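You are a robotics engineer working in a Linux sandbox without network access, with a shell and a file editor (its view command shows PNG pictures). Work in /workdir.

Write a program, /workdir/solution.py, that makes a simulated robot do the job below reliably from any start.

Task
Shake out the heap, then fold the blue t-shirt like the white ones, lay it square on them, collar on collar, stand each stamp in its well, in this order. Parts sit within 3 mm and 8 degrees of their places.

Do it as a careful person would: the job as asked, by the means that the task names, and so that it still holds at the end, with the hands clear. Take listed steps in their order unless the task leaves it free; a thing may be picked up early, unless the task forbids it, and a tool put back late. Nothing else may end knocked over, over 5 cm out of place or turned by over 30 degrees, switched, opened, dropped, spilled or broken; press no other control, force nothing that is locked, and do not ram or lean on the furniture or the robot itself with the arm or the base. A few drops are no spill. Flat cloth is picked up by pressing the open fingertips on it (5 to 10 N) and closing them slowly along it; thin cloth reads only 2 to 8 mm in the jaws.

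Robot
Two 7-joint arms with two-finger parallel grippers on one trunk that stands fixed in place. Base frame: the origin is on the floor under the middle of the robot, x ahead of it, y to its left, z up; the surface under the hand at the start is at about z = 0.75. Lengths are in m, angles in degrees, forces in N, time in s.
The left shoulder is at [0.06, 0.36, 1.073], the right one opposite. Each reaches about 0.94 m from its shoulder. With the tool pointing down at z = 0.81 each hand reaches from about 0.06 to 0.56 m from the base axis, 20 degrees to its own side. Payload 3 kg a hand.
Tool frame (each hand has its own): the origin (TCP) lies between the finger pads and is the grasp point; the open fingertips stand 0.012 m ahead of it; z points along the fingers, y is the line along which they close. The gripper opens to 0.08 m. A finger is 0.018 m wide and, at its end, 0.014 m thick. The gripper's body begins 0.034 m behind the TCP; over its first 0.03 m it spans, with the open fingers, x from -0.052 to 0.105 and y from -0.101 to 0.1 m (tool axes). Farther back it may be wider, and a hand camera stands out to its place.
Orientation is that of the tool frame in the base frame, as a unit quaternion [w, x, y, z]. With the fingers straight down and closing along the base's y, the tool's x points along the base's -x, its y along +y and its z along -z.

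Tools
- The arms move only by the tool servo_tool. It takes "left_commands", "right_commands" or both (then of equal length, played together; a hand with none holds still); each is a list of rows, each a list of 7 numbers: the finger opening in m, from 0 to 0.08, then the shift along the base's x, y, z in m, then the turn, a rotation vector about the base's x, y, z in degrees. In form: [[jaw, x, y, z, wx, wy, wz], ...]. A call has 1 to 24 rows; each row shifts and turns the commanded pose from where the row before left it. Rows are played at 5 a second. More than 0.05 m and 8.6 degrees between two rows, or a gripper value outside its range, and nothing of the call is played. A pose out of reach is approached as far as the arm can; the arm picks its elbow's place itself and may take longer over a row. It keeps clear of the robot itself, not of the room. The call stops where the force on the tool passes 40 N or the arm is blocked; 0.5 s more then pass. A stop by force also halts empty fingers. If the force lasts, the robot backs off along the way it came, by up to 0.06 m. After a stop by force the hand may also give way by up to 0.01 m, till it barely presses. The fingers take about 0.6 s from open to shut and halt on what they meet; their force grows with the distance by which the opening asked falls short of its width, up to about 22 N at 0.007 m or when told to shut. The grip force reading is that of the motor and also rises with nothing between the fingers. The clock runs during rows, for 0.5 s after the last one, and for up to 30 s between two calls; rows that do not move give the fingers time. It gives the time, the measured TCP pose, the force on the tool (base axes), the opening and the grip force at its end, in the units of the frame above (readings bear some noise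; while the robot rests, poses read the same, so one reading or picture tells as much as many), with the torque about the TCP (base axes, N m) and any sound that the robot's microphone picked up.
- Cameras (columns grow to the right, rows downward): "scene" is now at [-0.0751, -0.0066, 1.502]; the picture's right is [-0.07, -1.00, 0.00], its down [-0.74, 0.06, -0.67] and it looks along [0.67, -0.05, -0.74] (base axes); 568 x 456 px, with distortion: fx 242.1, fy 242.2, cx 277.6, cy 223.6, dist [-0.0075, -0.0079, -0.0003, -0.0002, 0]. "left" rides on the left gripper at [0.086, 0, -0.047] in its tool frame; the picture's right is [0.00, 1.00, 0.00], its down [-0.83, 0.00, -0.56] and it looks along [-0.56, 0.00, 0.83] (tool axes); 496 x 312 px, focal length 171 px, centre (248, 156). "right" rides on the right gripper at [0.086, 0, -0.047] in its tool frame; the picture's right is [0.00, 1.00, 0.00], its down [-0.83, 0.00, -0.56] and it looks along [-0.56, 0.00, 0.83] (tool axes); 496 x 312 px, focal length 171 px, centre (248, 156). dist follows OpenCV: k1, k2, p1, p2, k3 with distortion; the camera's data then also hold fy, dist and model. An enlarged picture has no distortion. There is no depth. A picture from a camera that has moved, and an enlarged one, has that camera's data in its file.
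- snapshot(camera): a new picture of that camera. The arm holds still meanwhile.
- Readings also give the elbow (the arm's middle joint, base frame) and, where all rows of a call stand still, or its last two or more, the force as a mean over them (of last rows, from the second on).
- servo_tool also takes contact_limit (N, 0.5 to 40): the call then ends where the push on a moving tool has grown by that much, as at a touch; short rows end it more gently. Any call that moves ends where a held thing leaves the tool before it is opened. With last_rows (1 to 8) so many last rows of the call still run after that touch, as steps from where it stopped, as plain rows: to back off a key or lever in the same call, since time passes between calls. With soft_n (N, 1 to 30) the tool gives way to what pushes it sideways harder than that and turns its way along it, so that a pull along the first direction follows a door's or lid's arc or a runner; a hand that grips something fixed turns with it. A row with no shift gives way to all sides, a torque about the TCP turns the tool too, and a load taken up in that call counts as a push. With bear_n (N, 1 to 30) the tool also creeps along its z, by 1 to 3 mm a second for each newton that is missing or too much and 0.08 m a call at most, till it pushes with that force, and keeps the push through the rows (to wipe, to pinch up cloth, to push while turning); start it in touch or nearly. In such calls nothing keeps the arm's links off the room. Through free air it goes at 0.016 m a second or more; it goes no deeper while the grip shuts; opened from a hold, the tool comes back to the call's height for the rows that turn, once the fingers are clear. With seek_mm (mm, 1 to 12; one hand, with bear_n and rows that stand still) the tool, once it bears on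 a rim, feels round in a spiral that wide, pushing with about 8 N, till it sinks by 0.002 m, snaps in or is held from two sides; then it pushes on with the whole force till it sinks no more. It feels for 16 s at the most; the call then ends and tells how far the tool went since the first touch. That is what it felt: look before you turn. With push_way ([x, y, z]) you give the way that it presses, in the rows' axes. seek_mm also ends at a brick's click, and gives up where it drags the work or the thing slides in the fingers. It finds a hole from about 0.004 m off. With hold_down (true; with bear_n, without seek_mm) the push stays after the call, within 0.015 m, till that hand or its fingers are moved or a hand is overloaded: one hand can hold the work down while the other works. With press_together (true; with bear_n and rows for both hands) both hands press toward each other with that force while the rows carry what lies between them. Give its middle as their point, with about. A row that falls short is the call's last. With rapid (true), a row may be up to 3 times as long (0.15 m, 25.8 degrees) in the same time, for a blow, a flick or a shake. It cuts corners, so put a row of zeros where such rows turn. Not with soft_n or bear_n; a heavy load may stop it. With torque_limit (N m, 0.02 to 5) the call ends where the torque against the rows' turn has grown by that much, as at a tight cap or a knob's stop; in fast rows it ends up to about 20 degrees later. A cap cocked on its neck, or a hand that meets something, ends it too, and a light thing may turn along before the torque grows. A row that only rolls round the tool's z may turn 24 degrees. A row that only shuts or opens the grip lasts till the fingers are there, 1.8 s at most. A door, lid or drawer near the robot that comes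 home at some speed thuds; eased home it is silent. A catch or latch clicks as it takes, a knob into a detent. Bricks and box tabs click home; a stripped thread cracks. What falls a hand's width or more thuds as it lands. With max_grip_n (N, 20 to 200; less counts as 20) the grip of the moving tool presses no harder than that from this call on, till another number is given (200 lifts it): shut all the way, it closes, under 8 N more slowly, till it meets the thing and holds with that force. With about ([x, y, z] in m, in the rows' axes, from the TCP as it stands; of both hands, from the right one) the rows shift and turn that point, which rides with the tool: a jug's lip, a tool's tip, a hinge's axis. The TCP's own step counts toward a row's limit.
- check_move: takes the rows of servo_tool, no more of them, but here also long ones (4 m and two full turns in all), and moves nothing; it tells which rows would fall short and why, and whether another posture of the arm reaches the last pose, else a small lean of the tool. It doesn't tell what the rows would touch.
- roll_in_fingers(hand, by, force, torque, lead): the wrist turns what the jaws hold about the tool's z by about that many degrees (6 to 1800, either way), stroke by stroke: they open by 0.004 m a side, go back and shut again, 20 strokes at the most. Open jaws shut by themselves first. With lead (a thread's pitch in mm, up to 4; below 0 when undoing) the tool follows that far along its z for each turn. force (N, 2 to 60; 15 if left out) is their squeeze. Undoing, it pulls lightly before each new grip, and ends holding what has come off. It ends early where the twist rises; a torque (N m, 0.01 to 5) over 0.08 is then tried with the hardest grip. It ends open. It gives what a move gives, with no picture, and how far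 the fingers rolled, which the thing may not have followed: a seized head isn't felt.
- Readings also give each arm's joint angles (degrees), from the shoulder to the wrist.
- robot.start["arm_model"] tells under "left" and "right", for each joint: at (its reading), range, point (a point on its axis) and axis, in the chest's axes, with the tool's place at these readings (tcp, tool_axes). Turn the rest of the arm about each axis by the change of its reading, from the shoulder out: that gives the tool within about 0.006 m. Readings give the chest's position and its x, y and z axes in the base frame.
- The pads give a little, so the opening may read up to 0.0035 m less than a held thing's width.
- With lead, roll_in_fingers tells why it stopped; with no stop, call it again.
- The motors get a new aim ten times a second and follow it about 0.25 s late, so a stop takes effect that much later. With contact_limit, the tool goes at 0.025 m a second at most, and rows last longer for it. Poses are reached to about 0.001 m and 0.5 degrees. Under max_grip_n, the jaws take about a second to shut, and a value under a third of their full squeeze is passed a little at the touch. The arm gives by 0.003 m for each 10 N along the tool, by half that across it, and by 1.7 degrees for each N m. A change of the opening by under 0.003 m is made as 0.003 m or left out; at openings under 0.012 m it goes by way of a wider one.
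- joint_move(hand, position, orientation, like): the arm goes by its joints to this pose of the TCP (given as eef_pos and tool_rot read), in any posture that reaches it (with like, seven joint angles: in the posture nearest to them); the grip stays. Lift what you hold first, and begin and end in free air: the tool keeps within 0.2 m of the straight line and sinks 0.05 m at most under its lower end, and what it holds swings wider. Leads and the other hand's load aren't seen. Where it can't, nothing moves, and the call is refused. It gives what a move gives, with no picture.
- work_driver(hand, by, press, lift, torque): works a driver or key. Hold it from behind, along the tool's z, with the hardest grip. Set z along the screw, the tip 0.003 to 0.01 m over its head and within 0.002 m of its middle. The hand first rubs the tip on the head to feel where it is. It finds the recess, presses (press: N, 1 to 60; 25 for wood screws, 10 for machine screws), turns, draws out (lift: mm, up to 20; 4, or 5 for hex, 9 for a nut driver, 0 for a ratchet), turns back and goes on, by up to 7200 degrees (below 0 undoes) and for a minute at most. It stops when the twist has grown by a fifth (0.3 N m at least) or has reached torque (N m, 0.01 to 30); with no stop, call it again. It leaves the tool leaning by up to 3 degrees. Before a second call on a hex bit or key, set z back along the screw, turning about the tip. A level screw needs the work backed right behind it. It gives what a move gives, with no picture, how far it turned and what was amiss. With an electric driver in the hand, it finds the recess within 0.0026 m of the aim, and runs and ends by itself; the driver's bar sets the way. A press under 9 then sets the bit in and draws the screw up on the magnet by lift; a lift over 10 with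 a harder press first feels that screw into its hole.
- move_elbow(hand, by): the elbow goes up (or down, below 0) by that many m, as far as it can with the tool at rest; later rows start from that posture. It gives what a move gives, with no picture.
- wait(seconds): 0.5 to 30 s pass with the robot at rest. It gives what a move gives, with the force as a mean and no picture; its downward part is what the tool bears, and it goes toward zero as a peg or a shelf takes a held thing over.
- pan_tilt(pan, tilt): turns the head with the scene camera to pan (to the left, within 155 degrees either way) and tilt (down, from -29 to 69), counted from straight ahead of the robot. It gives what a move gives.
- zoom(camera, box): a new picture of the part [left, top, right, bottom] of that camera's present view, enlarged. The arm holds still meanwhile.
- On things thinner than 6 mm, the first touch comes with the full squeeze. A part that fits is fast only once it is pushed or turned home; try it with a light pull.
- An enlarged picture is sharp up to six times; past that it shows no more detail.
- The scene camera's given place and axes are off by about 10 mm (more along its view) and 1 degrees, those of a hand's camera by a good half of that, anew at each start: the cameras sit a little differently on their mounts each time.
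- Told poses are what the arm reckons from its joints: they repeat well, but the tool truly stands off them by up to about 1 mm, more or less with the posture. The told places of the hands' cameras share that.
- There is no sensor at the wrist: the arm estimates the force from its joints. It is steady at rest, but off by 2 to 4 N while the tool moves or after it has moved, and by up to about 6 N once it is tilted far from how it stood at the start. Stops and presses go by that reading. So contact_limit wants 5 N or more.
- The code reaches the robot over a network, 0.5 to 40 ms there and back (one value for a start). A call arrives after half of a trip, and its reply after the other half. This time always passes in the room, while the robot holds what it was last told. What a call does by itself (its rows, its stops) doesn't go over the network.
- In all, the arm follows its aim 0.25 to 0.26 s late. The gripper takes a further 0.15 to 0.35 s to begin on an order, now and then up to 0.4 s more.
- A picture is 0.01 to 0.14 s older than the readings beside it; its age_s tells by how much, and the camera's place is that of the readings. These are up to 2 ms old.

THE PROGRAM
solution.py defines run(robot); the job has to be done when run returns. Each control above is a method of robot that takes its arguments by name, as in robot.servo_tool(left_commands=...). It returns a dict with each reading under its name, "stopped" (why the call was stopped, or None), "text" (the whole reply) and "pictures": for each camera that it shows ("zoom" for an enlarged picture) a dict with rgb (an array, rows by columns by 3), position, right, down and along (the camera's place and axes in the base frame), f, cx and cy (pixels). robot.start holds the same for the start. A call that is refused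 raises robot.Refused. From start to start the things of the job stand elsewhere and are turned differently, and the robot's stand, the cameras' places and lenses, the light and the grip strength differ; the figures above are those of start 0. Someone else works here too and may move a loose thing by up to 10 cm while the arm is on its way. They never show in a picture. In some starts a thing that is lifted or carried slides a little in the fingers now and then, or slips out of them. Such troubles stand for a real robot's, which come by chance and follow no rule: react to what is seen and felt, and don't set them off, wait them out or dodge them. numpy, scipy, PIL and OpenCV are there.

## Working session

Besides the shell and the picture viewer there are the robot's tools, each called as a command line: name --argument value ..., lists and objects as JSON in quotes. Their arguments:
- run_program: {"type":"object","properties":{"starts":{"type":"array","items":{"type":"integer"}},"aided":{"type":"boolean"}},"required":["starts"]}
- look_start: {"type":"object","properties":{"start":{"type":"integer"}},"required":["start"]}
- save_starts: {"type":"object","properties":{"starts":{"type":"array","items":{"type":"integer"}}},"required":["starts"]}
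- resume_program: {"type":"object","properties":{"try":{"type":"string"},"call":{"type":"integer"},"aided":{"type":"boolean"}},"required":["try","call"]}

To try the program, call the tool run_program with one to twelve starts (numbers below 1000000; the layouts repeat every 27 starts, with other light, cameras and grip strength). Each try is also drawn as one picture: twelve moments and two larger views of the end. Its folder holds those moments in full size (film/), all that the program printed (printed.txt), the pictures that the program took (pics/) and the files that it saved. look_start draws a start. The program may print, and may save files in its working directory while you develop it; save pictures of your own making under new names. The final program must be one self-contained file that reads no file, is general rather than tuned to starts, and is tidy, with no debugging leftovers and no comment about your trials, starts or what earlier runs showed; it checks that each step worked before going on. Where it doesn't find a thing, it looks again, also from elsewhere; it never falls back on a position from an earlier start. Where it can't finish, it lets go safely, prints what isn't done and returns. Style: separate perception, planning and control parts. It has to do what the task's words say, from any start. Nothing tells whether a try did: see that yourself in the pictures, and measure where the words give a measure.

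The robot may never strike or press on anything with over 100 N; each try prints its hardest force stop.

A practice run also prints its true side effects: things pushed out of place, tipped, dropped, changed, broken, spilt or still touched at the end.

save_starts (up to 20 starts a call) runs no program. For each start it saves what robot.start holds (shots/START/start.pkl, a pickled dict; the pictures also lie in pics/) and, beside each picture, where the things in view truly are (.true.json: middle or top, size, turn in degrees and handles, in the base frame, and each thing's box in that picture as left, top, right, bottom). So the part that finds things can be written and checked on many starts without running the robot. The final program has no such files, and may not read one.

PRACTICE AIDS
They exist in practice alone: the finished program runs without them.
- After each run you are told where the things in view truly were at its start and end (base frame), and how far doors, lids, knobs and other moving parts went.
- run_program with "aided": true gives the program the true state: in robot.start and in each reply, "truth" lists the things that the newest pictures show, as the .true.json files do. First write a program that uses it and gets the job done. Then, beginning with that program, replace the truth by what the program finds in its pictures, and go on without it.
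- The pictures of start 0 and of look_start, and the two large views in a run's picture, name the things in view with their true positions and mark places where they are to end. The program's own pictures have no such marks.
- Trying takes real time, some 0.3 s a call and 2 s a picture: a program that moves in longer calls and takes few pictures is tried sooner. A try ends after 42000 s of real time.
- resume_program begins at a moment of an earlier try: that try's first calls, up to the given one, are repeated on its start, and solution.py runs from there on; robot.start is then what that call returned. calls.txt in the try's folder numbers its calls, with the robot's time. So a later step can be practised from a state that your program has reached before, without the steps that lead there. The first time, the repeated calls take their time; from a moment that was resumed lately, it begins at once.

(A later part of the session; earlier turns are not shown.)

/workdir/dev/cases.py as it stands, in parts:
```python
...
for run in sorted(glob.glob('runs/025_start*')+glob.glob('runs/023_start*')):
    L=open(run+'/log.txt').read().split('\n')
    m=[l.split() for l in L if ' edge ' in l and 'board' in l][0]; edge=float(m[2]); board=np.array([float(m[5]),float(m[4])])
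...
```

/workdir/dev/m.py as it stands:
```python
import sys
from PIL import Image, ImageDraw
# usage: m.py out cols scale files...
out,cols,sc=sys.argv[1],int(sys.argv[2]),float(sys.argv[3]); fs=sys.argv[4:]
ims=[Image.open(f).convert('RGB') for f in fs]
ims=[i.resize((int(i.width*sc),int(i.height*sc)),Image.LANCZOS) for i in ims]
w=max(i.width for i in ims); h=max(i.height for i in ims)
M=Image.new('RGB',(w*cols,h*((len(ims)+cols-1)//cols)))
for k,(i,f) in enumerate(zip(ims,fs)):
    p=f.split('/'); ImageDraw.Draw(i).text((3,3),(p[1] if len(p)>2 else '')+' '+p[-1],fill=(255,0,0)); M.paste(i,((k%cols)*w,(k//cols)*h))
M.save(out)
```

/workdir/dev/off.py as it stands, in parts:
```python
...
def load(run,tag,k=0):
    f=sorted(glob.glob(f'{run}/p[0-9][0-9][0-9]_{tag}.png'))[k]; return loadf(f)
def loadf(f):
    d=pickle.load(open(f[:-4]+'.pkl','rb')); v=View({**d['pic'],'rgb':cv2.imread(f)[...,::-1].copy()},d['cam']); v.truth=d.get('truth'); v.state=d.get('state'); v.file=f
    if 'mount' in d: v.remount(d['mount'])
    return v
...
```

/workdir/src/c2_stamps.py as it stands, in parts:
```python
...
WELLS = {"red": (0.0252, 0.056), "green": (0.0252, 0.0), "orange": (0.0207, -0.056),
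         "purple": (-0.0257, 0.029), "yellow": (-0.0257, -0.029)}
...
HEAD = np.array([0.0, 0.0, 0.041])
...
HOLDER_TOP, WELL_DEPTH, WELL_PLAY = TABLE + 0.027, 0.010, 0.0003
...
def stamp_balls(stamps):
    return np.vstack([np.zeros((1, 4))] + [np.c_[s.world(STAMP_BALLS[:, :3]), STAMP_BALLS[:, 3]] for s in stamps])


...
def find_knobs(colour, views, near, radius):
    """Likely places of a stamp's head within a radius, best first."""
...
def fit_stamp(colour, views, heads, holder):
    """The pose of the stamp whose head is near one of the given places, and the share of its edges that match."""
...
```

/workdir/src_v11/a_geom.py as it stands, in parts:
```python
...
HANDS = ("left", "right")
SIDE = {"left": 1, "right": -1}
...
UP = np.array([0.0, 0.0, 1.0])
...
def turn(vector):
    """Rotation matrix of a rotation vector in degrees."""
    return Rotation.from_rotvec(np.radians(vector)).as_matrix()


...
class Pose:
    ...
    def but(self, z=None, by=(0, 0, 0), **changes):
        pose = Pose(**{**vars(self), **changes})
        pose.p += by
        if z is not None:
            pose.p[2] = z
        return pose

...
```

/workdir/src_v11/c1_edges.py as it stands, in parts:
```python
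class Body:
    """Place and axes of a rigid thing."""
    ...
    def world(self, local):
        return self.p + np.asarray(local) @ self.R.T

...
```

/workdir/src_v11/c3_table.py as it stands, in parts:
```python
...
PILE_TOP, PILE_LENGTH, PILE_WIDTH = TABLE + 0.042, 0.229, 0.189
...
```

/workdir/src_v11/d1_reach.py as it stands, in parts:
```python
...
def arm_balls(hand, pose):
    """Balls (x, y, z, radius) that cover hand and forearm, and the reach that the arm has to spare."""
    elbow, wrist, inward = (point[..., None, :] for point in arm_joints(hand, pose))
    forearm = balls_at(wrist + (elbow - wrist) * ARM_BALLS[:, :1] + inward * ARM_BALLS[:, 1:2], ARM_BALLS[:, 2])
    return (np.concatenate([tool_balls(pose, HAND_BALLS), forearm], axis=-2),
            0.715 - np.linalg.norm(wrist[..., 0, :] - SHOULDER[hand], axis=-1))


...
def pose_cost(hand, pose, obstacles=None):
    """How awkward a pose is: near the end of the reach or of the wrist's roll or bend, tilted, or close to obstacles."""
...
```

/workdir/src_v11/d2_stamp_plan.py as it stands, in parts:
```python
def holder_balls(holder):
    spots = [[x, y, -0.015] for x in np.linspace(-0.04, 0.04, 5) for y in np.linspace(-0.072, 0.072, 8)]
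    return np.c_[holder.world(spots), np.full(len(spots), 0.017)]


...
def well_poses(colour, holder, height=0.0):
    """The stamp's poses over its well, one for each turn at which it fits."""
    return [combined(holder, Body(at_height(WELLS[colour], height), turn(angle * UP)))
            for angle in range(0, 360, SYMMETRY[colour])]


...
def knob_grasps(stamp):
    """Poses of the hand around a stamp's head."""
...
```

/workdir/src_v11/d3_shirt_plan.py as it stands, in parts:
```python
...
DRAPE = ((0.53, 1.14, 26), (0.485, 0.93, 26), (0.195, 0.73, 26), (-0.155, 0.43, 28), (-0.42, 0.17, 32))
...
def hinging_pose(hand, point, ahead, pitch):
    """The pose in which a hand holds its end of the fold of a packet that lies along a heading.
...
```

View /workdir/v/a.png

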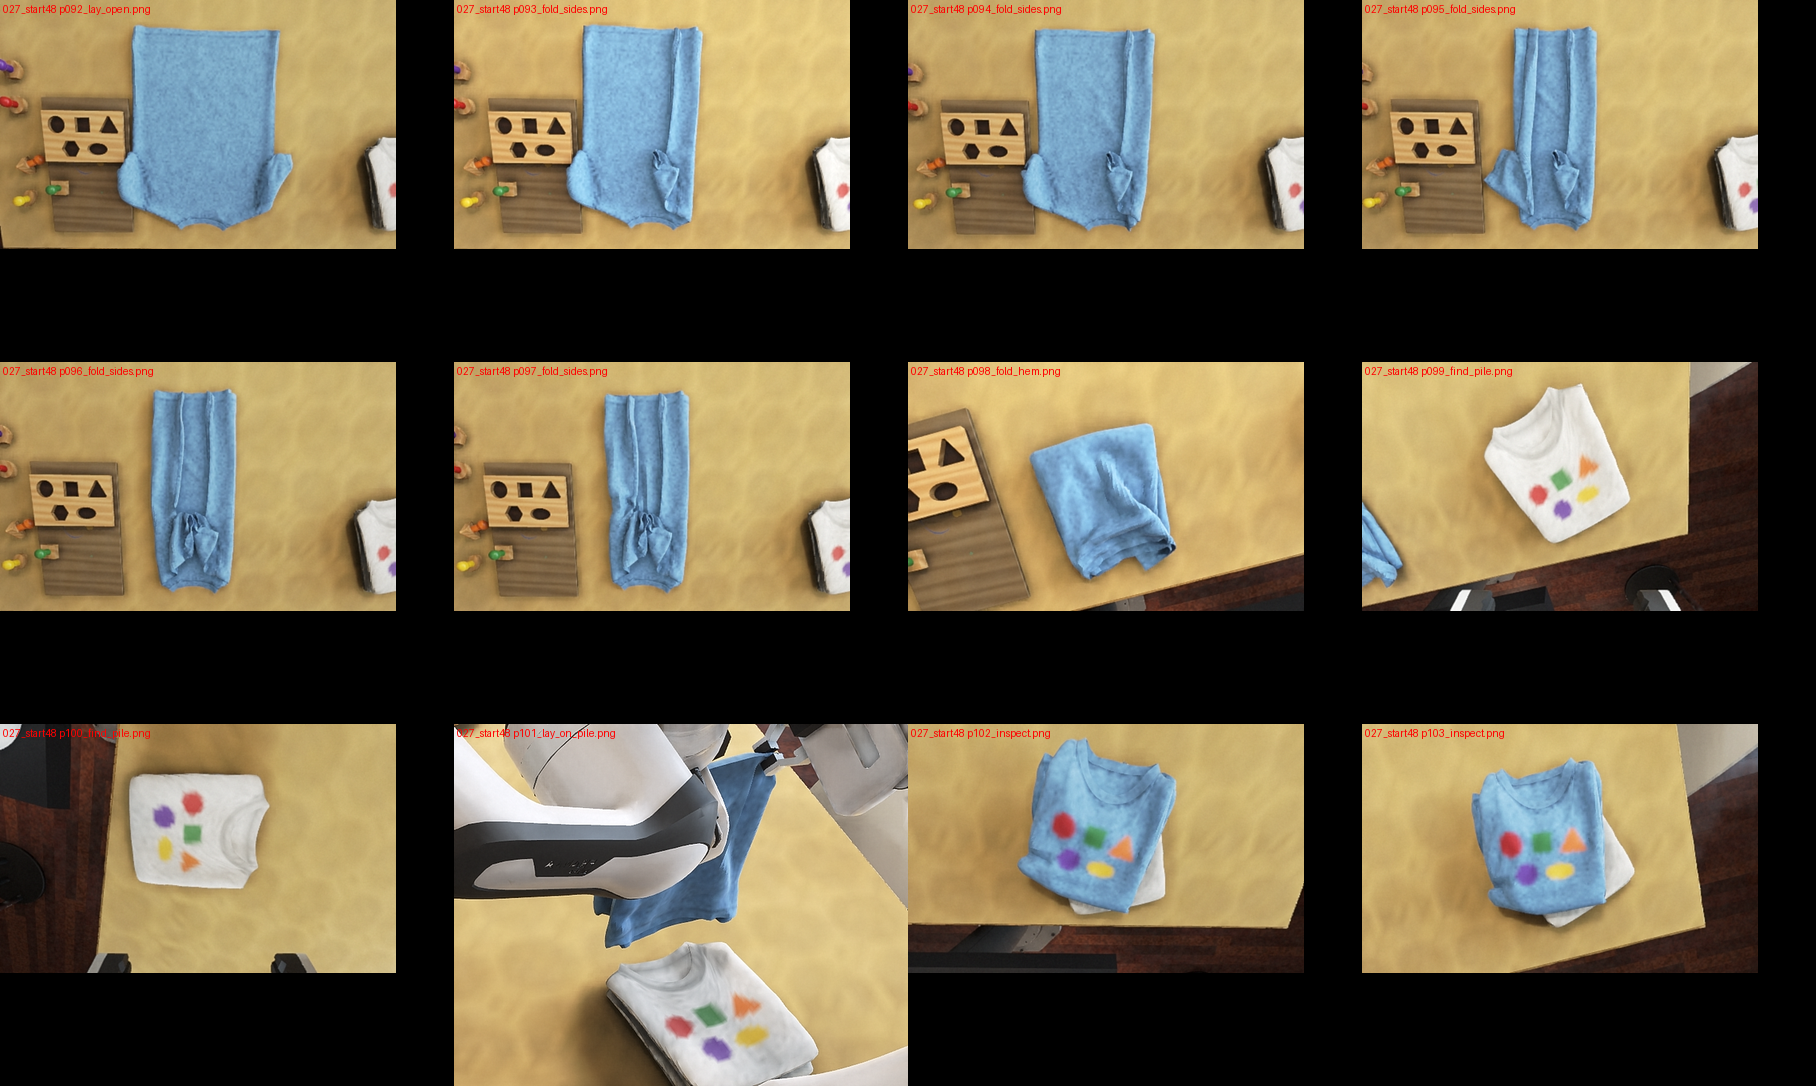

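```bash
cd /workdir && grep "!!" runs/027_start*/log.txt runs/025_start*/log.txt | grep -v "force on the tool\|at a touch\|push on\|contact" | sed 's/runs\///; s/\/log.txt//; s/left joints.* l \[/ l [/; s/F=\[[^]]*\]//g; s/out of reach, approached as far as the arm can//' | cut -c1-300 | head -50; grep -h "  pile \|pushed" runs/027_start48/log.txt runs/027_start28/log.txt | cut -c1-150
```

```text
027_start34:395/3379    !! 7 24 0.02 stopped in row 8 (right hand): the held thing left the tool; the commanded pose  right joints allow a turn about the tool's z of: [120.0, -200.0] l [0.631, 0.659, 1.081] w=0.08  q=[11, 22, -45, 95, 17, 70, -116] | r [0.578, -0.443, 1.107] w=0.0  q=[9, -1, -17, 11
027_start40:135/457    !! 5 19 0.008 stopped in row 6 (right hand): the held thing left the tool; the commanded pose  right joints allow a turn about the tool's z of: [190.0, -140.0] l [0.63, 0.66, 1.08] w=0.08  q=[-27, 16, -1, 95, 0, 68, -118] | r [0.558, -0.131, 0.955] w=0.0  q=[21, 9, 6, 125, -14
027_start48:61/87    !! 13 14 0.001 stopped in row 14 (left hand): the held thing left the tool; the commanded pose   l [0.473, 0.275, 0.816] w=0.0  q=[-23, 14, 30, 151, -21, 18, -70] | r [0.671, -0.6, 1.059] w=0.08  q=[-8, 20, -15, 94, 6, 67, -130]
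027_start48:349/2896    !! 1 2 0.014 None left hand : row 2 (row 2: the arm would meet the other arm; short by 0.016 m and 0.0 degrees) left joint l [0.328, -0.421, 0.846] w=0.0403  q=[78, 60, -6, 66, -42, 39, 24] | r [0.362, -0.549, 0.862] w=0.0397  q=[-27, -2, -11, 156, 30, 40, -169]
027_start48:350/2909    !! 0 13 0.087 None left hand : row 1 (row 1: the arm would meet the other arm; short by 0.087 m and 3.0 degrees) left joint l [0.328, -0.42, 0.847] w=0.08  q=[78, 59, -6, 67, -42, 39, 25] | r [0.363, -0.549, 0.861] w=0.0397  q=[-27, -2, -10, 156, 30, 40, -169]
027_start48:943/7496    !! 1 2 0.027 None left hand : row 2 (row 2: the arm would meet the other arm; short by 0.03 m and 0.0 degrees)  l [0.324, -0.411, 0.833] w=0.04  q=[51, 67, 40, 68, -87, 56, 35] | r [0.357, -0.55, 0.861] w=0.04  q=[-30, -2, -8, 157, 30, 39, -168]
027_start48:944/7505    !! 0 14 0.027 None left hand : row 1 (row 1: the arm would meet the other arm; short by 0.027 m and 0.0 degrees) left joint l [0.325, -0.411, 0.833] w=0.04  q=[51, 67, 40, 68, -87, 56, 34] | r [0.357, -0.55, 0.861] w=0.04  q=[-30, -2, -8, 157, 30, 39, -168]
027_start48:945/7518    !! 0 13 0.095 None left hand : row 1 (row 1: the arm would meet the other arm; short by 0.095 m and 3.0 degrees) left joint l [0.325, -0.41, 0.833] w=0.08  q=[51, 66, 40, 68, -87, 55, 35] | r [0.357, -0.55, 0.861] w=0.04  q=[-30, -2, -8, 157, 30, 39, -168]
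025_start14:76/108    !! 6 17 0.004 stopped in row 7 (left hand): the held thing left the tool; the commanded pose i  l [0.676, 0.035, 0.829] w=0.0  q=[70, 61, -55, 89, 58, 60, 95] | r [0.671, -0.599, 1.061] w=0.0799  q=[-43, 21, 25, 94, -10, 67, -166]
025_start14:313/2877    !! 2 4 0.009 None left hand : row 3 (row 3: joint 6 at its end (1 is at the shoulder); short by 0.005 m and 3.0 degrees) l l [0.528, 0.054, 0.787] w=0.0035  q=[38, 37, -4, 139, 0, -33, -176] | r [0.803, 0.005, 0.775] w=0.0022  q=[9, 77, 35, 51, -44, 48, -122]
025_start14:314/2893    !! 0 1 0.026 None left hand : row 1 (row 1: joint 6 at its end (1 is at the shoulder); short by 0.015 m and 9.0 degrees) l l [0.529, 0.053, 0.788] w=0.0035  q=[38, 37, -4, 139, 0, -33, -176] | r [0.803, 0.004, 0.779] w=0.0022  q=[5, 77, 38, 54, -41, 44, -125]
025_start14:319/3012    !! 0 9 0.021 None left hand : row 1 (row 1: joint 6 at its end (1 is at the shoulder); short by 0.02 m and 4.0 degrees) le l [0.528, 0.051, 0.792] w=0.0035  q=[37, 36, -2, 139, 3, -33, -179] | r [0.804, -0.003, 0.786] w=0.0015  q=[5, 78, 40, 50, -37, 50, -129]
025_start14:321/3045    !! 0 8 0.042 None left hand : row 1 (row 1: joint 6 at its end (1 is at the shoulder); short by 0.041 m and 8.0 degrees) l l [0.529, 0.049, 0.794] w=0.0035  q=[36, 36, -2, 139, 2, -33, -178] | r [0.804, -0.008, 0.794] w=0.0015  q=[5, 79, 42, 46, -34, 56, -133]
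025_start14:343/3236    !! 6 9 0.009 None left hand : row 7 (row 7: the arm would meet the other arm; short by 0.01 m and 0.0 degrees)  l [0.529, -0.088, 0.842] w=0.0027  q=[0, 45, 50, 114, -101, 48, -43] | r [0.803, -0.052, 0.801] w=0.0025  q=[-144, -74, 144, 48, 56, 66, -166]
025_start14:344/3254    !! 0 2 0.022 None left hand : row 1 (row 1: the arm would meet the other arm; short by 0.022 m and 0.0 degrees) left joint l [0.53, -0.095, 0.837] w=0.0027  q=[2, 46, 49, 112, -101, 48, -43] | r [0.805, -0.056, 0.801] w=0.0025  q=[-142, -70, 146, 56, 53, 58, -167]
025_start14:348/3290    !! 2 3 0.033 None left hand : row 3 (row 3: the arm would meet the other arm; short by 0.032 m and 0.0 degrees) left joint l [0.53, -0.178, 0.827] w=0.0176  q=[15, 55, 47, 98, -103, 58, -42] | r [0.804, -0.098, 0.86] w=0.0185  q=[-136, -65, 134, 65, 62, 64, -174]
025_start14:348/3293    !! 0 11 0.016 None left hand : row 1 (row 1: the arm would meet the other arm; short by 0.015 m and 0.0 degrees) left joint l [0.531, -0.177, 0.844] w=0.0176  q=[14, 53, 48, 99, -101, 58, -43] | r [0.804, -0.098, 0.86] w=0.0185  q=[-136, -65, 134, 65, 62, 64, -174]
025_start14:350/3294    !! 0 10 0.092 None left hand : row 1 (row 1: the arm would meet the other arm; short by 0.091 m and 4.0 degrees) left joint l [0.531, -0.178, 0.844] w=0.0799  q=[14, 53, 48, 99, -101, 58, -43] | r [0.804, -0.098, 0.86] w=0.0185  q=[-136, -65, 134, 65, 62, 64, -174]
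025_start14:351/3295    !! 0 2 0.0 None left hand : row 2 (row 2: the arm would meet the other arm; short by 0.016 m and 0.0 degrees) left joint l [0.531, -0.178, 0.844] w=0.0799  q=[14, 53, 48, 99, -101, 58, -43] | r [0.804, -0.098, 0.86] w=0.0185  q=[-136, -65, 134, 65, 62, 64, -174]
025_start14:352/3296    !! 0 1 0.016 None left hand : row 1 (row 1: the arm would meet the other arm; short by 0.016 m and 0.0 degrees) left joint l [0.531, -0.178, 0.844] w=0.0799  q=[14, 53, 48, 99, -101, 58, -43] | r [0.804, -0.098, 0.859] w=0.0185  q=[-136, -65, 134, 65, 62, 64, -174]
025_start14:354/3298    !! 0 11 0.016 None left hand : row 1 (row 1: the arm would meet the other arm; short by 0.016 m and 0.0 degrees) left joint l [0.531, -0.178, 0.844] w=0.0799  q=[14, 53, 48, 99, -101, 58, -43] | r [0.804, -0.097, 0.86] w=0.0405  q=[-136, -65, 134, 64, 62, 64, -174]
025_start14:354/3299    !! 0 10 0.093 None left hand : row 1 (row 1: the arm would meet the other arm; short by 0.093 m and 4.0 degrees) left joint l [0.531, -0.178, 0.844] w=0.0799  q=[14, 53, 48, 99, -101, 58, -43] | r [0.804, -0.097, 0.86] w=0.0405  q=[-136, -65, 134, 64, 62, 64, -174]
025_start14:355/3300    !! 0 11 0.016 None left hand : row 1 (row 1: the arm would meet the other arm; short by 0.016 m and 0.0 degrees) left joint l [0.531, -0.178, 0.844] w=0.0799  q=[14, 53, 48, 99, -101, 58, -43] | r [0.804, -0.097, 0.86] w=0.0405  q=[-136, -65, 134, 64, 62, 64, -174]
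025_start14:356/3300    !! 0 10 0.093 None left hand : row 1 (row 1: the arm would meet the other arm; short by 0.093 m and 4.0 degrees) left joint l [0.531, -0.178, 0.844] w=0.0799  q=[14, 53, 48, 99, -101, 58, -43] | r [0.804, -0.097, 0.86] w=0.0405  q=[-136, -65, 134, 64, 62, 64, -174]
025_start14:356/3302    !! 0 11 0.016 None left hand : row 1 (row 1: the arm would meet the other arm; short by 0.016 m and 0.0 degrees) left joint l [0.531, -0.178, 0.844] w=0.0799  q=[14, 53, 48, 99, -101, 58, -43] | r [0.804, -0.097, 0.86] w=0.0405  q=[-136, -65, 134, 64, 62, 64, -174]
025_start14:357/3303    !! 0 10 0.093 None left hand : row 1 (row 1: the arm would meet the other arm; short by 0.092 m and 4.0 degrees) left joint l [0.531, -0.178, 0.844] w=0.0799  q=[14, 53, 48, 99, -101, 58, -43] | r [0.804, -0.097, 0.86] w=0.0405  q=[-136, -65, 134, 64, 62, 64, -174]
025_start14:358/3304    !! 0 11 0.016 None left hand : row 1 (row 1: the arm would meet the other arm; short by 0.016 m and 0.0 degrees) left joint l [0.531, -0.178, 0.844] w=0.0799  q=[14, 53, 48, 99, -101, 58, -43] | r [0.804, -0.097, 0.86] w=0.0405  q=[-136, -65, 134, 64, 62, 64, -174]
025_start14:359/3304    !! 0 10 0.093 None left hand : row 1 (row 1: the arm would meet the other arm; short by 0.093 m and 4.0 degrees) left joint l [0.531, -0.178, 0.844] w=0.0799  q=[14, 53, 48, 99, -101, 58, -43] | r [0.804, -0.097, 0.86] w=0.0405  q=[-136, -65, 134, 64, 62, 64, -174]
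025_start14:359/3305    !! 0 11 0.016 None left hand : row 1 (row 1: the arm would meet the other arm; short by 0.016 m and 0.0 degrees) left joint l [0.531, -0.178, 0.844] w=0.0799  q=[14, 53, 48, 99, -101, 58, -43] | r [0.804, -0.097, 0.86] w=0.0405  q=[-136, -65, 134, 64, 62, 64, -174]
025_start14:360/3306    !! 0 10 0.093 None left hand : row 1 (row 1: the arm would meet the other arm; short by 0.093 m and 4.0 degrees) left joint l [0.531, -0.178, 0.844] w=0.0799  q=[14, 53, 48, 99, -101, 58, -43] | r [0.804, -0.097, 0.86] w=0.0405  q=[-136, -65, 134, 64, 62, 64, -174]
025_start14:361/3307    !! 0 11 0.016 None left hand : row 1 (row 1: the arm would meet the other arm; short by 0.016 m and 0.0 degrees) left joint l [0.531, -0.178, 0.844] w=0.0799  q=[14, 53, 48, 99, -101, 58, -43] | r [0.804, -0.097, 0.86] w=0.0405  q=[-136, -65, 134, 64, 62, 64, -174]
025_start14:362/3308    !! 0 10 0.093 None left hand : row 1 (row 1: the arm would meet the other arm; short by 0.093 m and 4.0 degrees) left joint l [0.531, -0.178, 0.844] w=0.0799  q=[14, 53, 48, 99, -101, 58, -43] | r [0.804, -0.097, 0.86] w=0.0405  q=[-136, -65, 134, 64, 62, 64, -174]
025_start14:362/3309    !! 0 11 0.016 None left hand : row 1 (row 1: the arm would meet the other arm; short by 0.016 m and 0.0 degrees) left joint l [0.531, -0.178, 0.844] w=0.0799  q=[14, 53, 48, 99, -101, 58, -43] | r [0.804, -0.097, 0.86] w=0.0405  q=[-136, -65, 134, 64, 62, 64, -174]
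025_start14:363/3310    !! 0 10 0.093 None left hand : row 1 (row 1: the arm would meet the other arm; short by 0.093 m and 4.0 degrees) left joint l [0.531, -0.178, 0.844] w=0.0799  q=[14, 53, 48, 99, -101, 58, -43] | r [0.804, -0.097, 0.86] w=0.0405  q=[-136, -65, 134, 64, 62, 64, -174]
025_start14:364/3310    !! 0 11 0.016 None left hand : row 1 (row 1: the arm would meet the other arm; short by 0.016 m and 0.0 degrees) left joint l [0.531, -0.178, 0.844] w=0.0799  q=[14, 53, 48, 99, -101, 58, -43] | r [0.804, -0.097, 0.86] w=0.0405  q=[-136, -65, 134, 64, 62, 64, -174]
025_start14:364/3311    !! 0 10 0.093 None left hand : row 1 (row 1: the arm would meet the other arm; short by 0.093 m and 4.0 degrees) left joint l [0.531, -0.178, 0.844] w=0.0799  q=[14, 53, 48, 99, -101, 58, -43] | r [0.804, -0.097, 0.86] w=0.0405  q=[-136, -65, 134, 64, 62, 64, -174]
025_start14:365/3312    !! 0 11 0.016 None left hand : row 1 (row 1: the arm would meet the other arm; short by 0.016 m and 0.0 degrees) left joint l [0.531, -0.178, 0.844] w=0.0799  q=[14, 53, 48, 99, -101, 58, -43] | r [0.804, -0.097, 0.86] w=0.0405  q=[-136, -65, 134, 64, 62, 64, -174]
025_start14:366/3313    !! 0 10 0.093 None left hand : row 1 (row 1: the arm would meet the other arm; short by 0.093 m and 4.0 degrees) left joint l [0.531, -0.178, 0.844] w=0.0799  q=[14, 53, 48, 99, -101, 58, -43] | r [0.804, -0.097, 0.86] w=0.0405  q=[-136, -65, 134, 64, 62, 64, -174]
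025_start14:367/3314    !! 0 11 0.016 None left hand : row 1 (row 1: the arm would meet the other arm; short by 0.016 m and 0.0 degrees) left joint l [0.531, -0.178, 0.844] w=0.0799  q=[14, 53, 48, 99, -101, 58, -43] | r [0.804, -0.097, 0.86] w=0.0405  q=[-136, -65, 134, 64, 62, 64, -174]
025_start14:367/3315    !! 0 10 0.093 None left hand : row 1 (row 1: the arm would meet the other arm; short by 0.092 m and 4.0 degrees) left joint l [0.531, -0.178, 0.844] w=0.0799  q=[14, 53, 48, 99, -101, 58, -43] | r [0.804, -0.097, 0.86] w=0.0405  q=[-136, -65, 134, 64, 62, 64, -174]
025_start14:368/3316    !! 0 11 0.016 None left hand : row 1 (row 1: the arm would meet the other arm; short by 0.016 m and 0.0 degrees) left joint l [0.531, -0.178, 0.844] w=0.0799  q=[14, 53, 48, 99, -101, 58, -43] | r [0.804, -0.097, 0.86] w=0.0405  q=[-136, -65, 134, 64, 62, 64, -174]
025_start14:369/3316    !! 0 10 0.092 None left hand : row 1 (row 1: the arm would meet the other arm; short by 0.093 m and 4.0 degrees) left joint l [0.531, -0.178, 0.844] w=0.0799  q=[14, 53, 48, 99, -101, 58, -43] | r [0.804, -0.097, 0.86] w=0.0405  q=[-136, -65, 134, 64, 62, 64, -174]
025_start14:370/3317    !! 0 11 0.016 None left hand : row 1 (row 1: the arm would meet the other arm; short by 0.016 m and 0.0 degrees) left joint l [0.531, -0.178, 0.844] w=0.0799  q=[14, 53, 48, 99, -101, 58, -43] | r [0.804, -0.097, 0.86] w=0.0405  q=[-136, -65, 134, 64, 62, 64, -174]
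025_start14:370/3318    !! 0 10 0.093 None left hand : row 1 (row 1: the arm would meet the other arm; short by 0.093 m and 4.0 degrees) left joint l [0.531, -0.178, 0.844] w=0.0799  q=[14, 53, 48, 99, -101, 58, -43] | r [0.804, -0.097, 0.86] w=0.0405  q=[-136, -65, 134, 64, 62, 64, -174]
025_start14:371/3319    !! 0 11 0.016 None left hand : row 1 (row 1: the arm would meet the other arm; short by 0.016 m and 0.0 degrees) left joint l [0.531, -0.178, 0.844] w=0.0799  q=[14, 53, 48, 99, -101, 58, -43] | r [0.804, -0.097, 0.86] w=0.0405  q=[-136, -65, 134, 64, 62, 64, -174]
025_start14:372/3320    !! 0 10 0.093 None left hand : row 1 (row 1: the arm would meet the other arm; short by 0.093 m and 4.0 degrees) left joint l [0.531, -0.178, 0.844] w=0.0799  q=[14, 53, 48, 99, -101, 58, -43] | r [0.804, -0.097, 0.86] w=0.0405  q=[-136, -65, 134, 64, 62, 64, -174]
025_start14:372/3321    !! 0 11 0.016 None left hand : row 1 (row 1: the arm would meet the other arm; short by 0.016 m and 0.0 degrees) left joint l [0.531, -0.178, 0.844] w=0.0799  q=[14, 53, 48, 99, -101, 58, -43] | r [0.804, -0.097, 0.86] w=0.0405  q=[-136, -65, 134, 64, 62, 64, -174]
025_start14:373/3321    !! 0 10 0.093 None left hand : row 1 (row 1: the arm would meet the other arm; short by 0.093 m and 4.0 degrees) left joint l [0.531, -0.178, 0.844] w=0.0799  q=[14, 53, 48, 99, -101, 58, -43] | r [0.804, -0.097, 0.86] w=0.0405  q=[-136, -65, 134, 64, 62, 64, -174]
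025_start14:374/3322    !! 0 11 0.016 None left hand : row 1 (row 1: the arm would meet the other arm; short by 0.016 m and 0.0 degrees) left joint l [0.531, -0.178, 0.844] w=0.0799  q=[14, 53, 48, 99, -101, 58, -43] | r [0.804, -0.097, 0.86] w=0.0405  q=[-136, -65, 134, 64, 62, 64, -174]
025_start14:375/3323    !! 0 10 0.093 None left hand : row 1 (row 1: the arm would meet the other arm; short by 0.093 m and 4.0 degrees) left joint l [0.531, -0.178, 0.844] w=0.0799  q=[14, 53, 48, 99, -101, 58, -43] | r [0.804, -0.097, 0.86] w=0.0405  q=[-136, -65, 134, 64, 62, 64, -174]
319/2588   pile [ 0.474 -0.612  0.792] 19 9.3
327/2599     pushed  r [0.443, -0.572, 0.772] w=0.0798 F=[-0.9, -2.3, 1.0] q=[-19, 23, -10, 140, 31, 30, 23]
330/2603   pile [ 0.434 -0.462  0.792] 14 0.3
365/2984     pushed  r [0.444, -0.504, 0.767] w=0.0798 F=[-1.2, 2.5, 1.5] q=[-33, 21, 12, 146, -98, 26, -32]
592/4916   pile [ 0.472 -0.602  0.792] 14 8.7
600/4927     pushed  r [0.44, -0.552, 0.771] w=0.08 F=[-0.7, -0.8, 0.7] q=[-16, 22, -11, 142, 35, 28, 27]
602/4931   pile [ 0.444 -0.442  0.792] 9 0.0
645/5316     pushed  r [0.43, -0.509, 0.768] w=0.0795 F=[0.4, 1.1, 1.9] q=[-24, 20, 1, 147, -105, 21, -29]
911/7210   pile [ 0.465 -0.61   0.792] 17 8.9
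919/7221     pushed  r [0.434, -0.57, 0.771] w=0.08 F=[-0.5, 0.3, 0.9] q=[-22, 22, -7, 142, 30, 29, 25]
922/7225   pile [ 0.432 -0.462  0.792] 12 0.2
960/7589     pushed  r [0.424, -0.51, 0.768] w=0.08 F=[-0.3, 2.1, 1.9] q=[-33, 20, 8, 148, -110, 22, -29]
292/2412   pile [ 0.543 -0.643  0.792] 27 13.2
300/2426     pushed  r [0.445, -0.523, 0.772] w=0.08 F=[-1.3, -1.4, 0.2] q=[6, 23, -26, 143, 51, 30, 24]
303/2430   pile [ 0.484 -0.414  0.792] 3 0.0
334/2807     pushed  r [0.474, -0.562, 0.767] w=0.08 F=[-1.2, 1.7, 0.8] q=[-24, 25, -5, 137, -115, 12, -36]
620/5242   pile [ 0.551 -0.633  0.792] 29 12.9
631/5259     pushed  r [0.464, -0.511, 0.77] w=0.0798 F=[-1.6, -1.0, -1.0] q=[-31, 22, 9, 144, 25, 23, 42]
634/5263   pile [ 0.487 -0.403  0.792] 5 0.1
668/5533     pushed  r [0.493, -0.55, 0.767] w=0.0795 F=[-2.5, 0.4, -0.6] q=[-24, 26, -2, 137, -96, 18, -42]
```

```bash
cd /workdir && cat > /tmp/t.py <<'E'
exec(open('dev/off.py').read())
for f in sorted(glob.glob('runs/02[57]_start*/p*_lay_on_pile.pkl')):
    s=pickle.load(open(f,'rb'))['state']
    print(f[5:22],np.round(s['left_eef_pos'],2),np.round(s['left_joint angles']).astype(int),np.round(s['right_eef_pos'],2),np.round(s['right_joint angles']).astype(int),np.round(s['right_elbow'],2))
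E
python /tmp/t.py
```

```text
025_start16/p058_ [ 0.72 -0.19  1.04] [ 28  48  20  65 -27  36 -30] [ 0.75 -0.33  1.04] [  15   20  -20  103   50   50 -140] [ 0.24 -0.34  1.34]
025_start20/p054_ [ 0.73 -0.19  1.05] [ 28  47  18  65 -25  35 -32] [ 0.75 -0.32  1.05] [   9   19  -12  102   47   48 -137] [ 0.24 -0.35  1.34]
025_start25/p054_ [ 0.57 -0.34  1.04] [ 63  51 -12  58  -7  40 -21] [ 0.6  -0.49  1.04] [ -29    2    7  124   42   56 -156] [ 0.15 -0.4   1.39]
025_start27/p056_ [ 0.66 -0.27  1.04] [ 44  49   5  62 -17  36 -28] [ 0.69 -0.4   1.04] [ -19   11   10  115   42   47 -144] [ 0.2  -0.39  1.37]
025_start29/p050_ [ 0.69 -0.26  1.04] [ 39  56  12  51 -20  41 -34] [ 0.71 -0.4   1.04] [  -5   13   -4  112   45   47 -142] [ 0.21 -0.38  1.36]
025_start30/p052_ [ 0.61 -0.31  1.04] [ 44  51  13  59 -32  42 -12] [ 0.65 -0.44  1.04] [  10    8  -27  118   47   56 -155] [ 0.18 -0.38  1.38]
025_start30/p072_ [ 0.63 -0.31  1.04] [ 43  53  14  55 -26  41 -25] [ 0.65 -0.45  1.04] [   2    5  -18  121   46   50 -149] [ 0.17 -0.38  1.38]
025_start31/p056_ [ 0.66 -0.27  1.03] [ 36  51  18  60 -33  40 -18] [ 0.69 -0.4   1.03] [   4   12  -14  114   47   51 -148] [ 0.21 -0.37  1.37]
025_start32/p065_ [ 0.74 -0.18  1.04] [ 28  51  19  59 -25  37 -34] [ 0.77 -0.31  1.04] [ -15   24   16   99   33   44 -129] [ 0.26 -0.39  1.33]
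025_start36/p057_ [ 0.63 -0.3   1.03] [ 46  53   9  54 -34  47  -3] [ 0.69 -0.43  1.03] [  -3   16  -12  107   43   62 -158] [ 0.22 -0.39  1.36]
027_start28/p052_ [ 0.6  -0.34  1.05] [ 51  53   4  53 -14  40 -33] [ 0.6  -0.48  1.05] [   7   -2  -26  129   44   47 -146] [ 0.13 -0.39  1.39]
027_start28/p075_ [ 0.6  -0.33  1.04] [ 58  50  -8  60  -3  36 -34] [ 0.61 -0.46  1.04] [ -51   -1   35  130   47   47 -149] [ 0.13 -0.38  1.39]
027_start34/p053_ [ 0.6  -0.29  1.04] [ 46  44   9  70 -28  36 -15] [ 0.62 -0.43  1.04] [ -20    3    6  125   44   50 -151] [ 0.15 -0.39  1.38]
027_start34/p082_ [ 0.6  -0.28  1.04] [ 39  43  16  72 -34  35 -14] [ 0.63 -0.42  1.04] [ -20    3    8  125   45   48 -149] [ 0.15 -0.38  1.39]
027_start35/p052_ [ 0.7  -0.23  1.04] [ 50  51  -9  59 -12  40 -18] [ 0.76 -0.36  1.04] [ -60   48   69   96  -13   52 -118] [ 0.25 -0.54  1.26]
027_start37/p056_ [ 0.7  -0.22  1.04] [ 37  49   9  62 -20  37 -29] [ 0.73 -0.35  1.04] [ -68   46   75  107  -19   41 -102] [ 0.22 -0.55  1.28]
027_start38/p056_ [ 0.69 -0.26  1.04] [ 46  55  -1  50 -14  42 -24] [ 0.73 -0.38  1.04] [ -24   20   18  103   35   52 -143] [ 0.23 -0.41  1.34]
027_start40/p060_ [ 0.61 -0.29  1.03] [ 41  47  16  66 -33  37 -15] [ 0.64 -0.43  1.03] [  -8    4   -5  124   46   49 -150] [ 0.16 -0.38  1.38]
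027_start41/p052_ [ 0.68 -0.23  1.04] [ 45  49   2  60 -28  44  -1] [ 0.76 -0.35  1.04] [  10   29  -21   88   48   71 -157] [ 0.28 -0.35  1.31]
027_start42/p054_ [ 0.69 -0.22  1.03] [ 31  47  18  69 -25  33 -32] [ 0.7  -0.35  1.03] [ -14   12   11  116   43   40 -136] [ 0.2  -0.38  1.37]
027_start48/p062_ [ 0.53 -0.37  1.04] [ 56  51   6  57 -29  44  -7] [ 0.56 -0.5   1.04] [ -22   -3   -3  130   42   57 -159] [ 0.12 -0.39  1.39]
027_start48/p080_ [ 0.55 -0.36  1.04] [ 53  49   6  60 -24  40 -16] [ 0.57 -0.49  1.04] [ -20   -4   -3  132   44   53 -155] [ 0.11 -0.38  1.39]
027_start48/p101_ [ 0.52 -0.37  1.04] [ 58  49   3  60 -26  42 -10] [ 0.56 -0.51  1.04] [ -25   -4   -1  131   42   56 -159] [ 0.12 -0.39  1.39]
027_start53/p057_ [ 0.71 -0.22  1.05] [ 33  50  15  60 -24  38 -30] [ 0.74 -0.36  1.05] [ -15   17   10  106   39   47 -136] [ 0.23 -0.39  1.35]
```

```bash
cd /workdir && cat > /tmp/t.py <<'E'
exec(open('dev/off.py').read())
def gaps(x,y,h,L=.215):
    pile=Body([x,y,PILE_TOP],turn(h*UP)); out=[]
    for (a,z,pitch),dz,jaw in ((DRAPE[-2],0,0),(DRAPE[-1],0,0),(DRAPE[-1],.03,0)):
        B=[arm_balls(hd,hinging_pose(hd,pile.world([a*L,SIDE[hd]*.069,z*L]),h,pitch).but(by=dz*UP))[0] for hd in HANDS]
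        G=cdist(B[0][:,:3],B[1][:,:3])-B[0][:,3:]-B[1][:,3]; out.append((round(float(G.min()),3),*map(int,np.unravel_index(G.argmin(),G.shape))))
    return out
for c in ((.434,-.462,14),(.444,-.442,9),(.432,-.462,12),(.484,-.414,3),(.47,-.46,12),(.44,-.40,12),(.44,-.40,0),(.5,-.4,10),(.55,-.37,10),(.6,-.3,10),(.62,-.3,30)): print(c,gaps(*c))
E
python /tmp/t.py; grep -h "  pile " runs/02[57]_start*/log.txt | awk '$NF<3' | cut -d' ' -f2- | tr -s ' ' | tr '\n' ';'
```

```text
(0.434, -0.462, 14) [(0.081, 10, 18), (0.089, 4, 16), (0.089, 4, 16)]
(0.444, -0.442, 9) [(0.086, 10, 17), (0.083, 8, 16), (0.083, 8, 16)]
(0.432, -0.462, 12) [(0.083, 10, 18), (0.089, 8, 16), (0.089, 8, 16)]
(0.484, -0.414, 3) [(0.083, 8, 16), (0.073, 9, 16), (0.073, 9, 16)]
(0.47, -0.46, 12) [(0.078, 10, 18), (0.077, 8, 16), (0.077, 10, 17)]
(0.44, -0.4, 12) [(0.088, 10, 17), (0.085, 8, 16), (0.085, 8, 16)]
(0.44, -0.4, 0) [(0.089, 8, 16), (0.083, 8, 16), (0.083, 8, 16)]
(0.5, -0.4, 10) [(0.08, 8, 16), (0.069, 8, 16), (0.069, 8, 16)]
(0.55, -0.37, 10) [(0.08, 8, 16), (0.063, 8, 16), (0.063, 8, 16)]
(0.6, -0.3, 10) [(0.091, 8, 16), (0.069, 8, 16), (0.069, 8, 16)]
(0.62, -0.3, 30) [(0.07, 10, 18), (0.054, 8, 16), (0.051, 10, 17)]
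 pile [ 0.624 -0.284 0.792] 11 0.1; pile [ 0.626 -0.276 0.792] 11 0.1; pile [ 0.479 -0.443 0.792] 13 0.2; pile [ 0.57 -0.351 0.792] 11 0.2; pile [ 0.59 -0.347 0.792] 8 0.3; pile [ 0.526 -0.406 0.792] 15 0.4; pile [ 0.528 -0.396 0.792] 8 0.0; pile [ 0.583 -0.421 0.792] 10 2.5; pile [ 0.57 -0.358 0.792] 13 0.2; pile [ 0.649 -0.27 0.792] 11 0.1; pile [ 0.563 -0.407 0.792] 25 1.0; pile [ 0.484 -0.414 0.792] 3 0.0; pile [ 0.487 -0.403 0.792] 5 0.1; pile [ 0.502 -0.388 0.792] 12 0.4; pile [ 0.508 -0.372 0.792] 11 0.1; pile [ 0.627 -0.343 0.792] 25 0.9; pile [ 0.607 -0.313 0.792] 14 0.2; pile [ 0.605 -0.358 0.792] 18 0.4; pile [ 0.515 -0.385 0.792] 11 0.1; pile [ 0.628 -0.351 0.792] 33 1.1; pile [ 0.585 -0.302 0.792] 7 0.0; pile [ 0.434 -0.462 0.792] 14 0.3; pile [ 0.444 -0.442 0.792] 9 0.0; pile [ 0.432 -0.462 0.792] 12 0.2; pile [ 0.607 -0.312 0.792] 11 0.1;
```

```bash
cd /workdir && cat > /tmp/t.py <<'E'
exec(open('dev/off.py').read())
holder=Body([0.547,0.1283,0.777],np.eye(3))
v=loadf('runs/027_start48/p143_inspect_stamp.png'); v2=loadf('runs/027_start48/p142_inspect_stamp.png')
heads=find_knobs('orange',[v2,v],np.array([.48,.26,.77]),.12); st,sh=fit_stamp('orange',[v2,v],heads,holder); print(st.p,st.world(HEAD),sh)
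seated=[well_poses(c,holder,-WELL_DEPTH)[0] for c in WELLS if c!='orange']
for name,obs in(('holder',holder_balls(holder)),('all',np.vstack([holder_balls(holder),stamp_balls(seated)]))):
  for g in knob_grasps(st):
    B=arm_balls('left',g)[0]; G=cdist(B[:,:3],obs[:,:3])-B[:,3:]-obs[:,3]
    print(name,round(g.az),g.lean,g.p,'cost',round(float(pose_cost('left',g,obs)),1),'gap',G.min().round(4),np.unravel_index(G.argmin(),G.shape)[0],'lowest',(B[:,2]-B[:,3]).min().round(3))
pickle.dump((st.p,st.R),open('/tmp/st.pkl','wb'))
E
python /tmp/t.py; grep -h "take .* grasp" runs/02[57]_start*/log.txt | awk '{print $5,$6,$7,$8,$9}' | grep -E " (45|37|30|-16)\. " | head -30 | tr '\n' ';'; python dev/m.py v/a.png 3 0.8 runs/027_start48/p14[3-7]*.png runs/027_start48/p149*.png
```

```text
[0.4785 0.2768 0.7651] [0.4954 0.2397 0.7608] 0.9114676943898522
holder 114 45 [0.4954 0.2397 0.7653] cost 7.4 gap -0.0062 7 lowest 0.75
holder 114 37 [0.4954 0.2397 0.7653] cost 6.2 gap -0.0047 7 lowest 0.751
holder 114 30 [0.4954 0.2397 0.7653] cost 5.2 gap -0.0033 7 lowest 0.752
holder 294 -16 [0.4954 0.2397 0.7653] cost 10.5 gap -0.0112 5 lowest 0.753
all 114 45 [0.4954 0.2397 0.7653] cost 10.3 gap -0.0122 3 lowest 0.75
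all 114 37 [0.4954 0.2397 0.7653] cost 6.2 gap -0.0047 7 lowest 0.751
all 114 30 [0.4954 0.2397 0.7653] cost 5.2 gap -0.0033 7 lowest 0.752
all 294 -16 [0.4954 0.2397 0.7653] cost 18.4 gap -0.0271 5 lowest 0.753
[279. -16. 0.] put [270.;[-38. 45. 0.] put [;[31. 45. 0.] put [;[-31. -16. 0.] put [34.;[243. 45. 0.] put [236.;[80. 45. 0.] put [;[100. 45. 0.] put [;[88. 45. 0.] put [;[99. 45. 0.] put [106.;[87. 45. 0.] put [;[77. 45. 0.] put [;[264. 45. 0.] put [266.;[88. 45. 0.] put [;[272. 45. 0.] put [273.;[279. -16. 0.] put [270.;[30. 45. 0.] put [;[114. 37. 0.] put [121.;[115. 37. 0.] put [120.;[114. 37. 0.] put [121.;[114. 37. 0.] put [120.;[114. 37. 0.] put [120.;[115. 37. 0.] put [120.;[115. 37. 0.] put [121.;[80. 45. 0.] put [;
```

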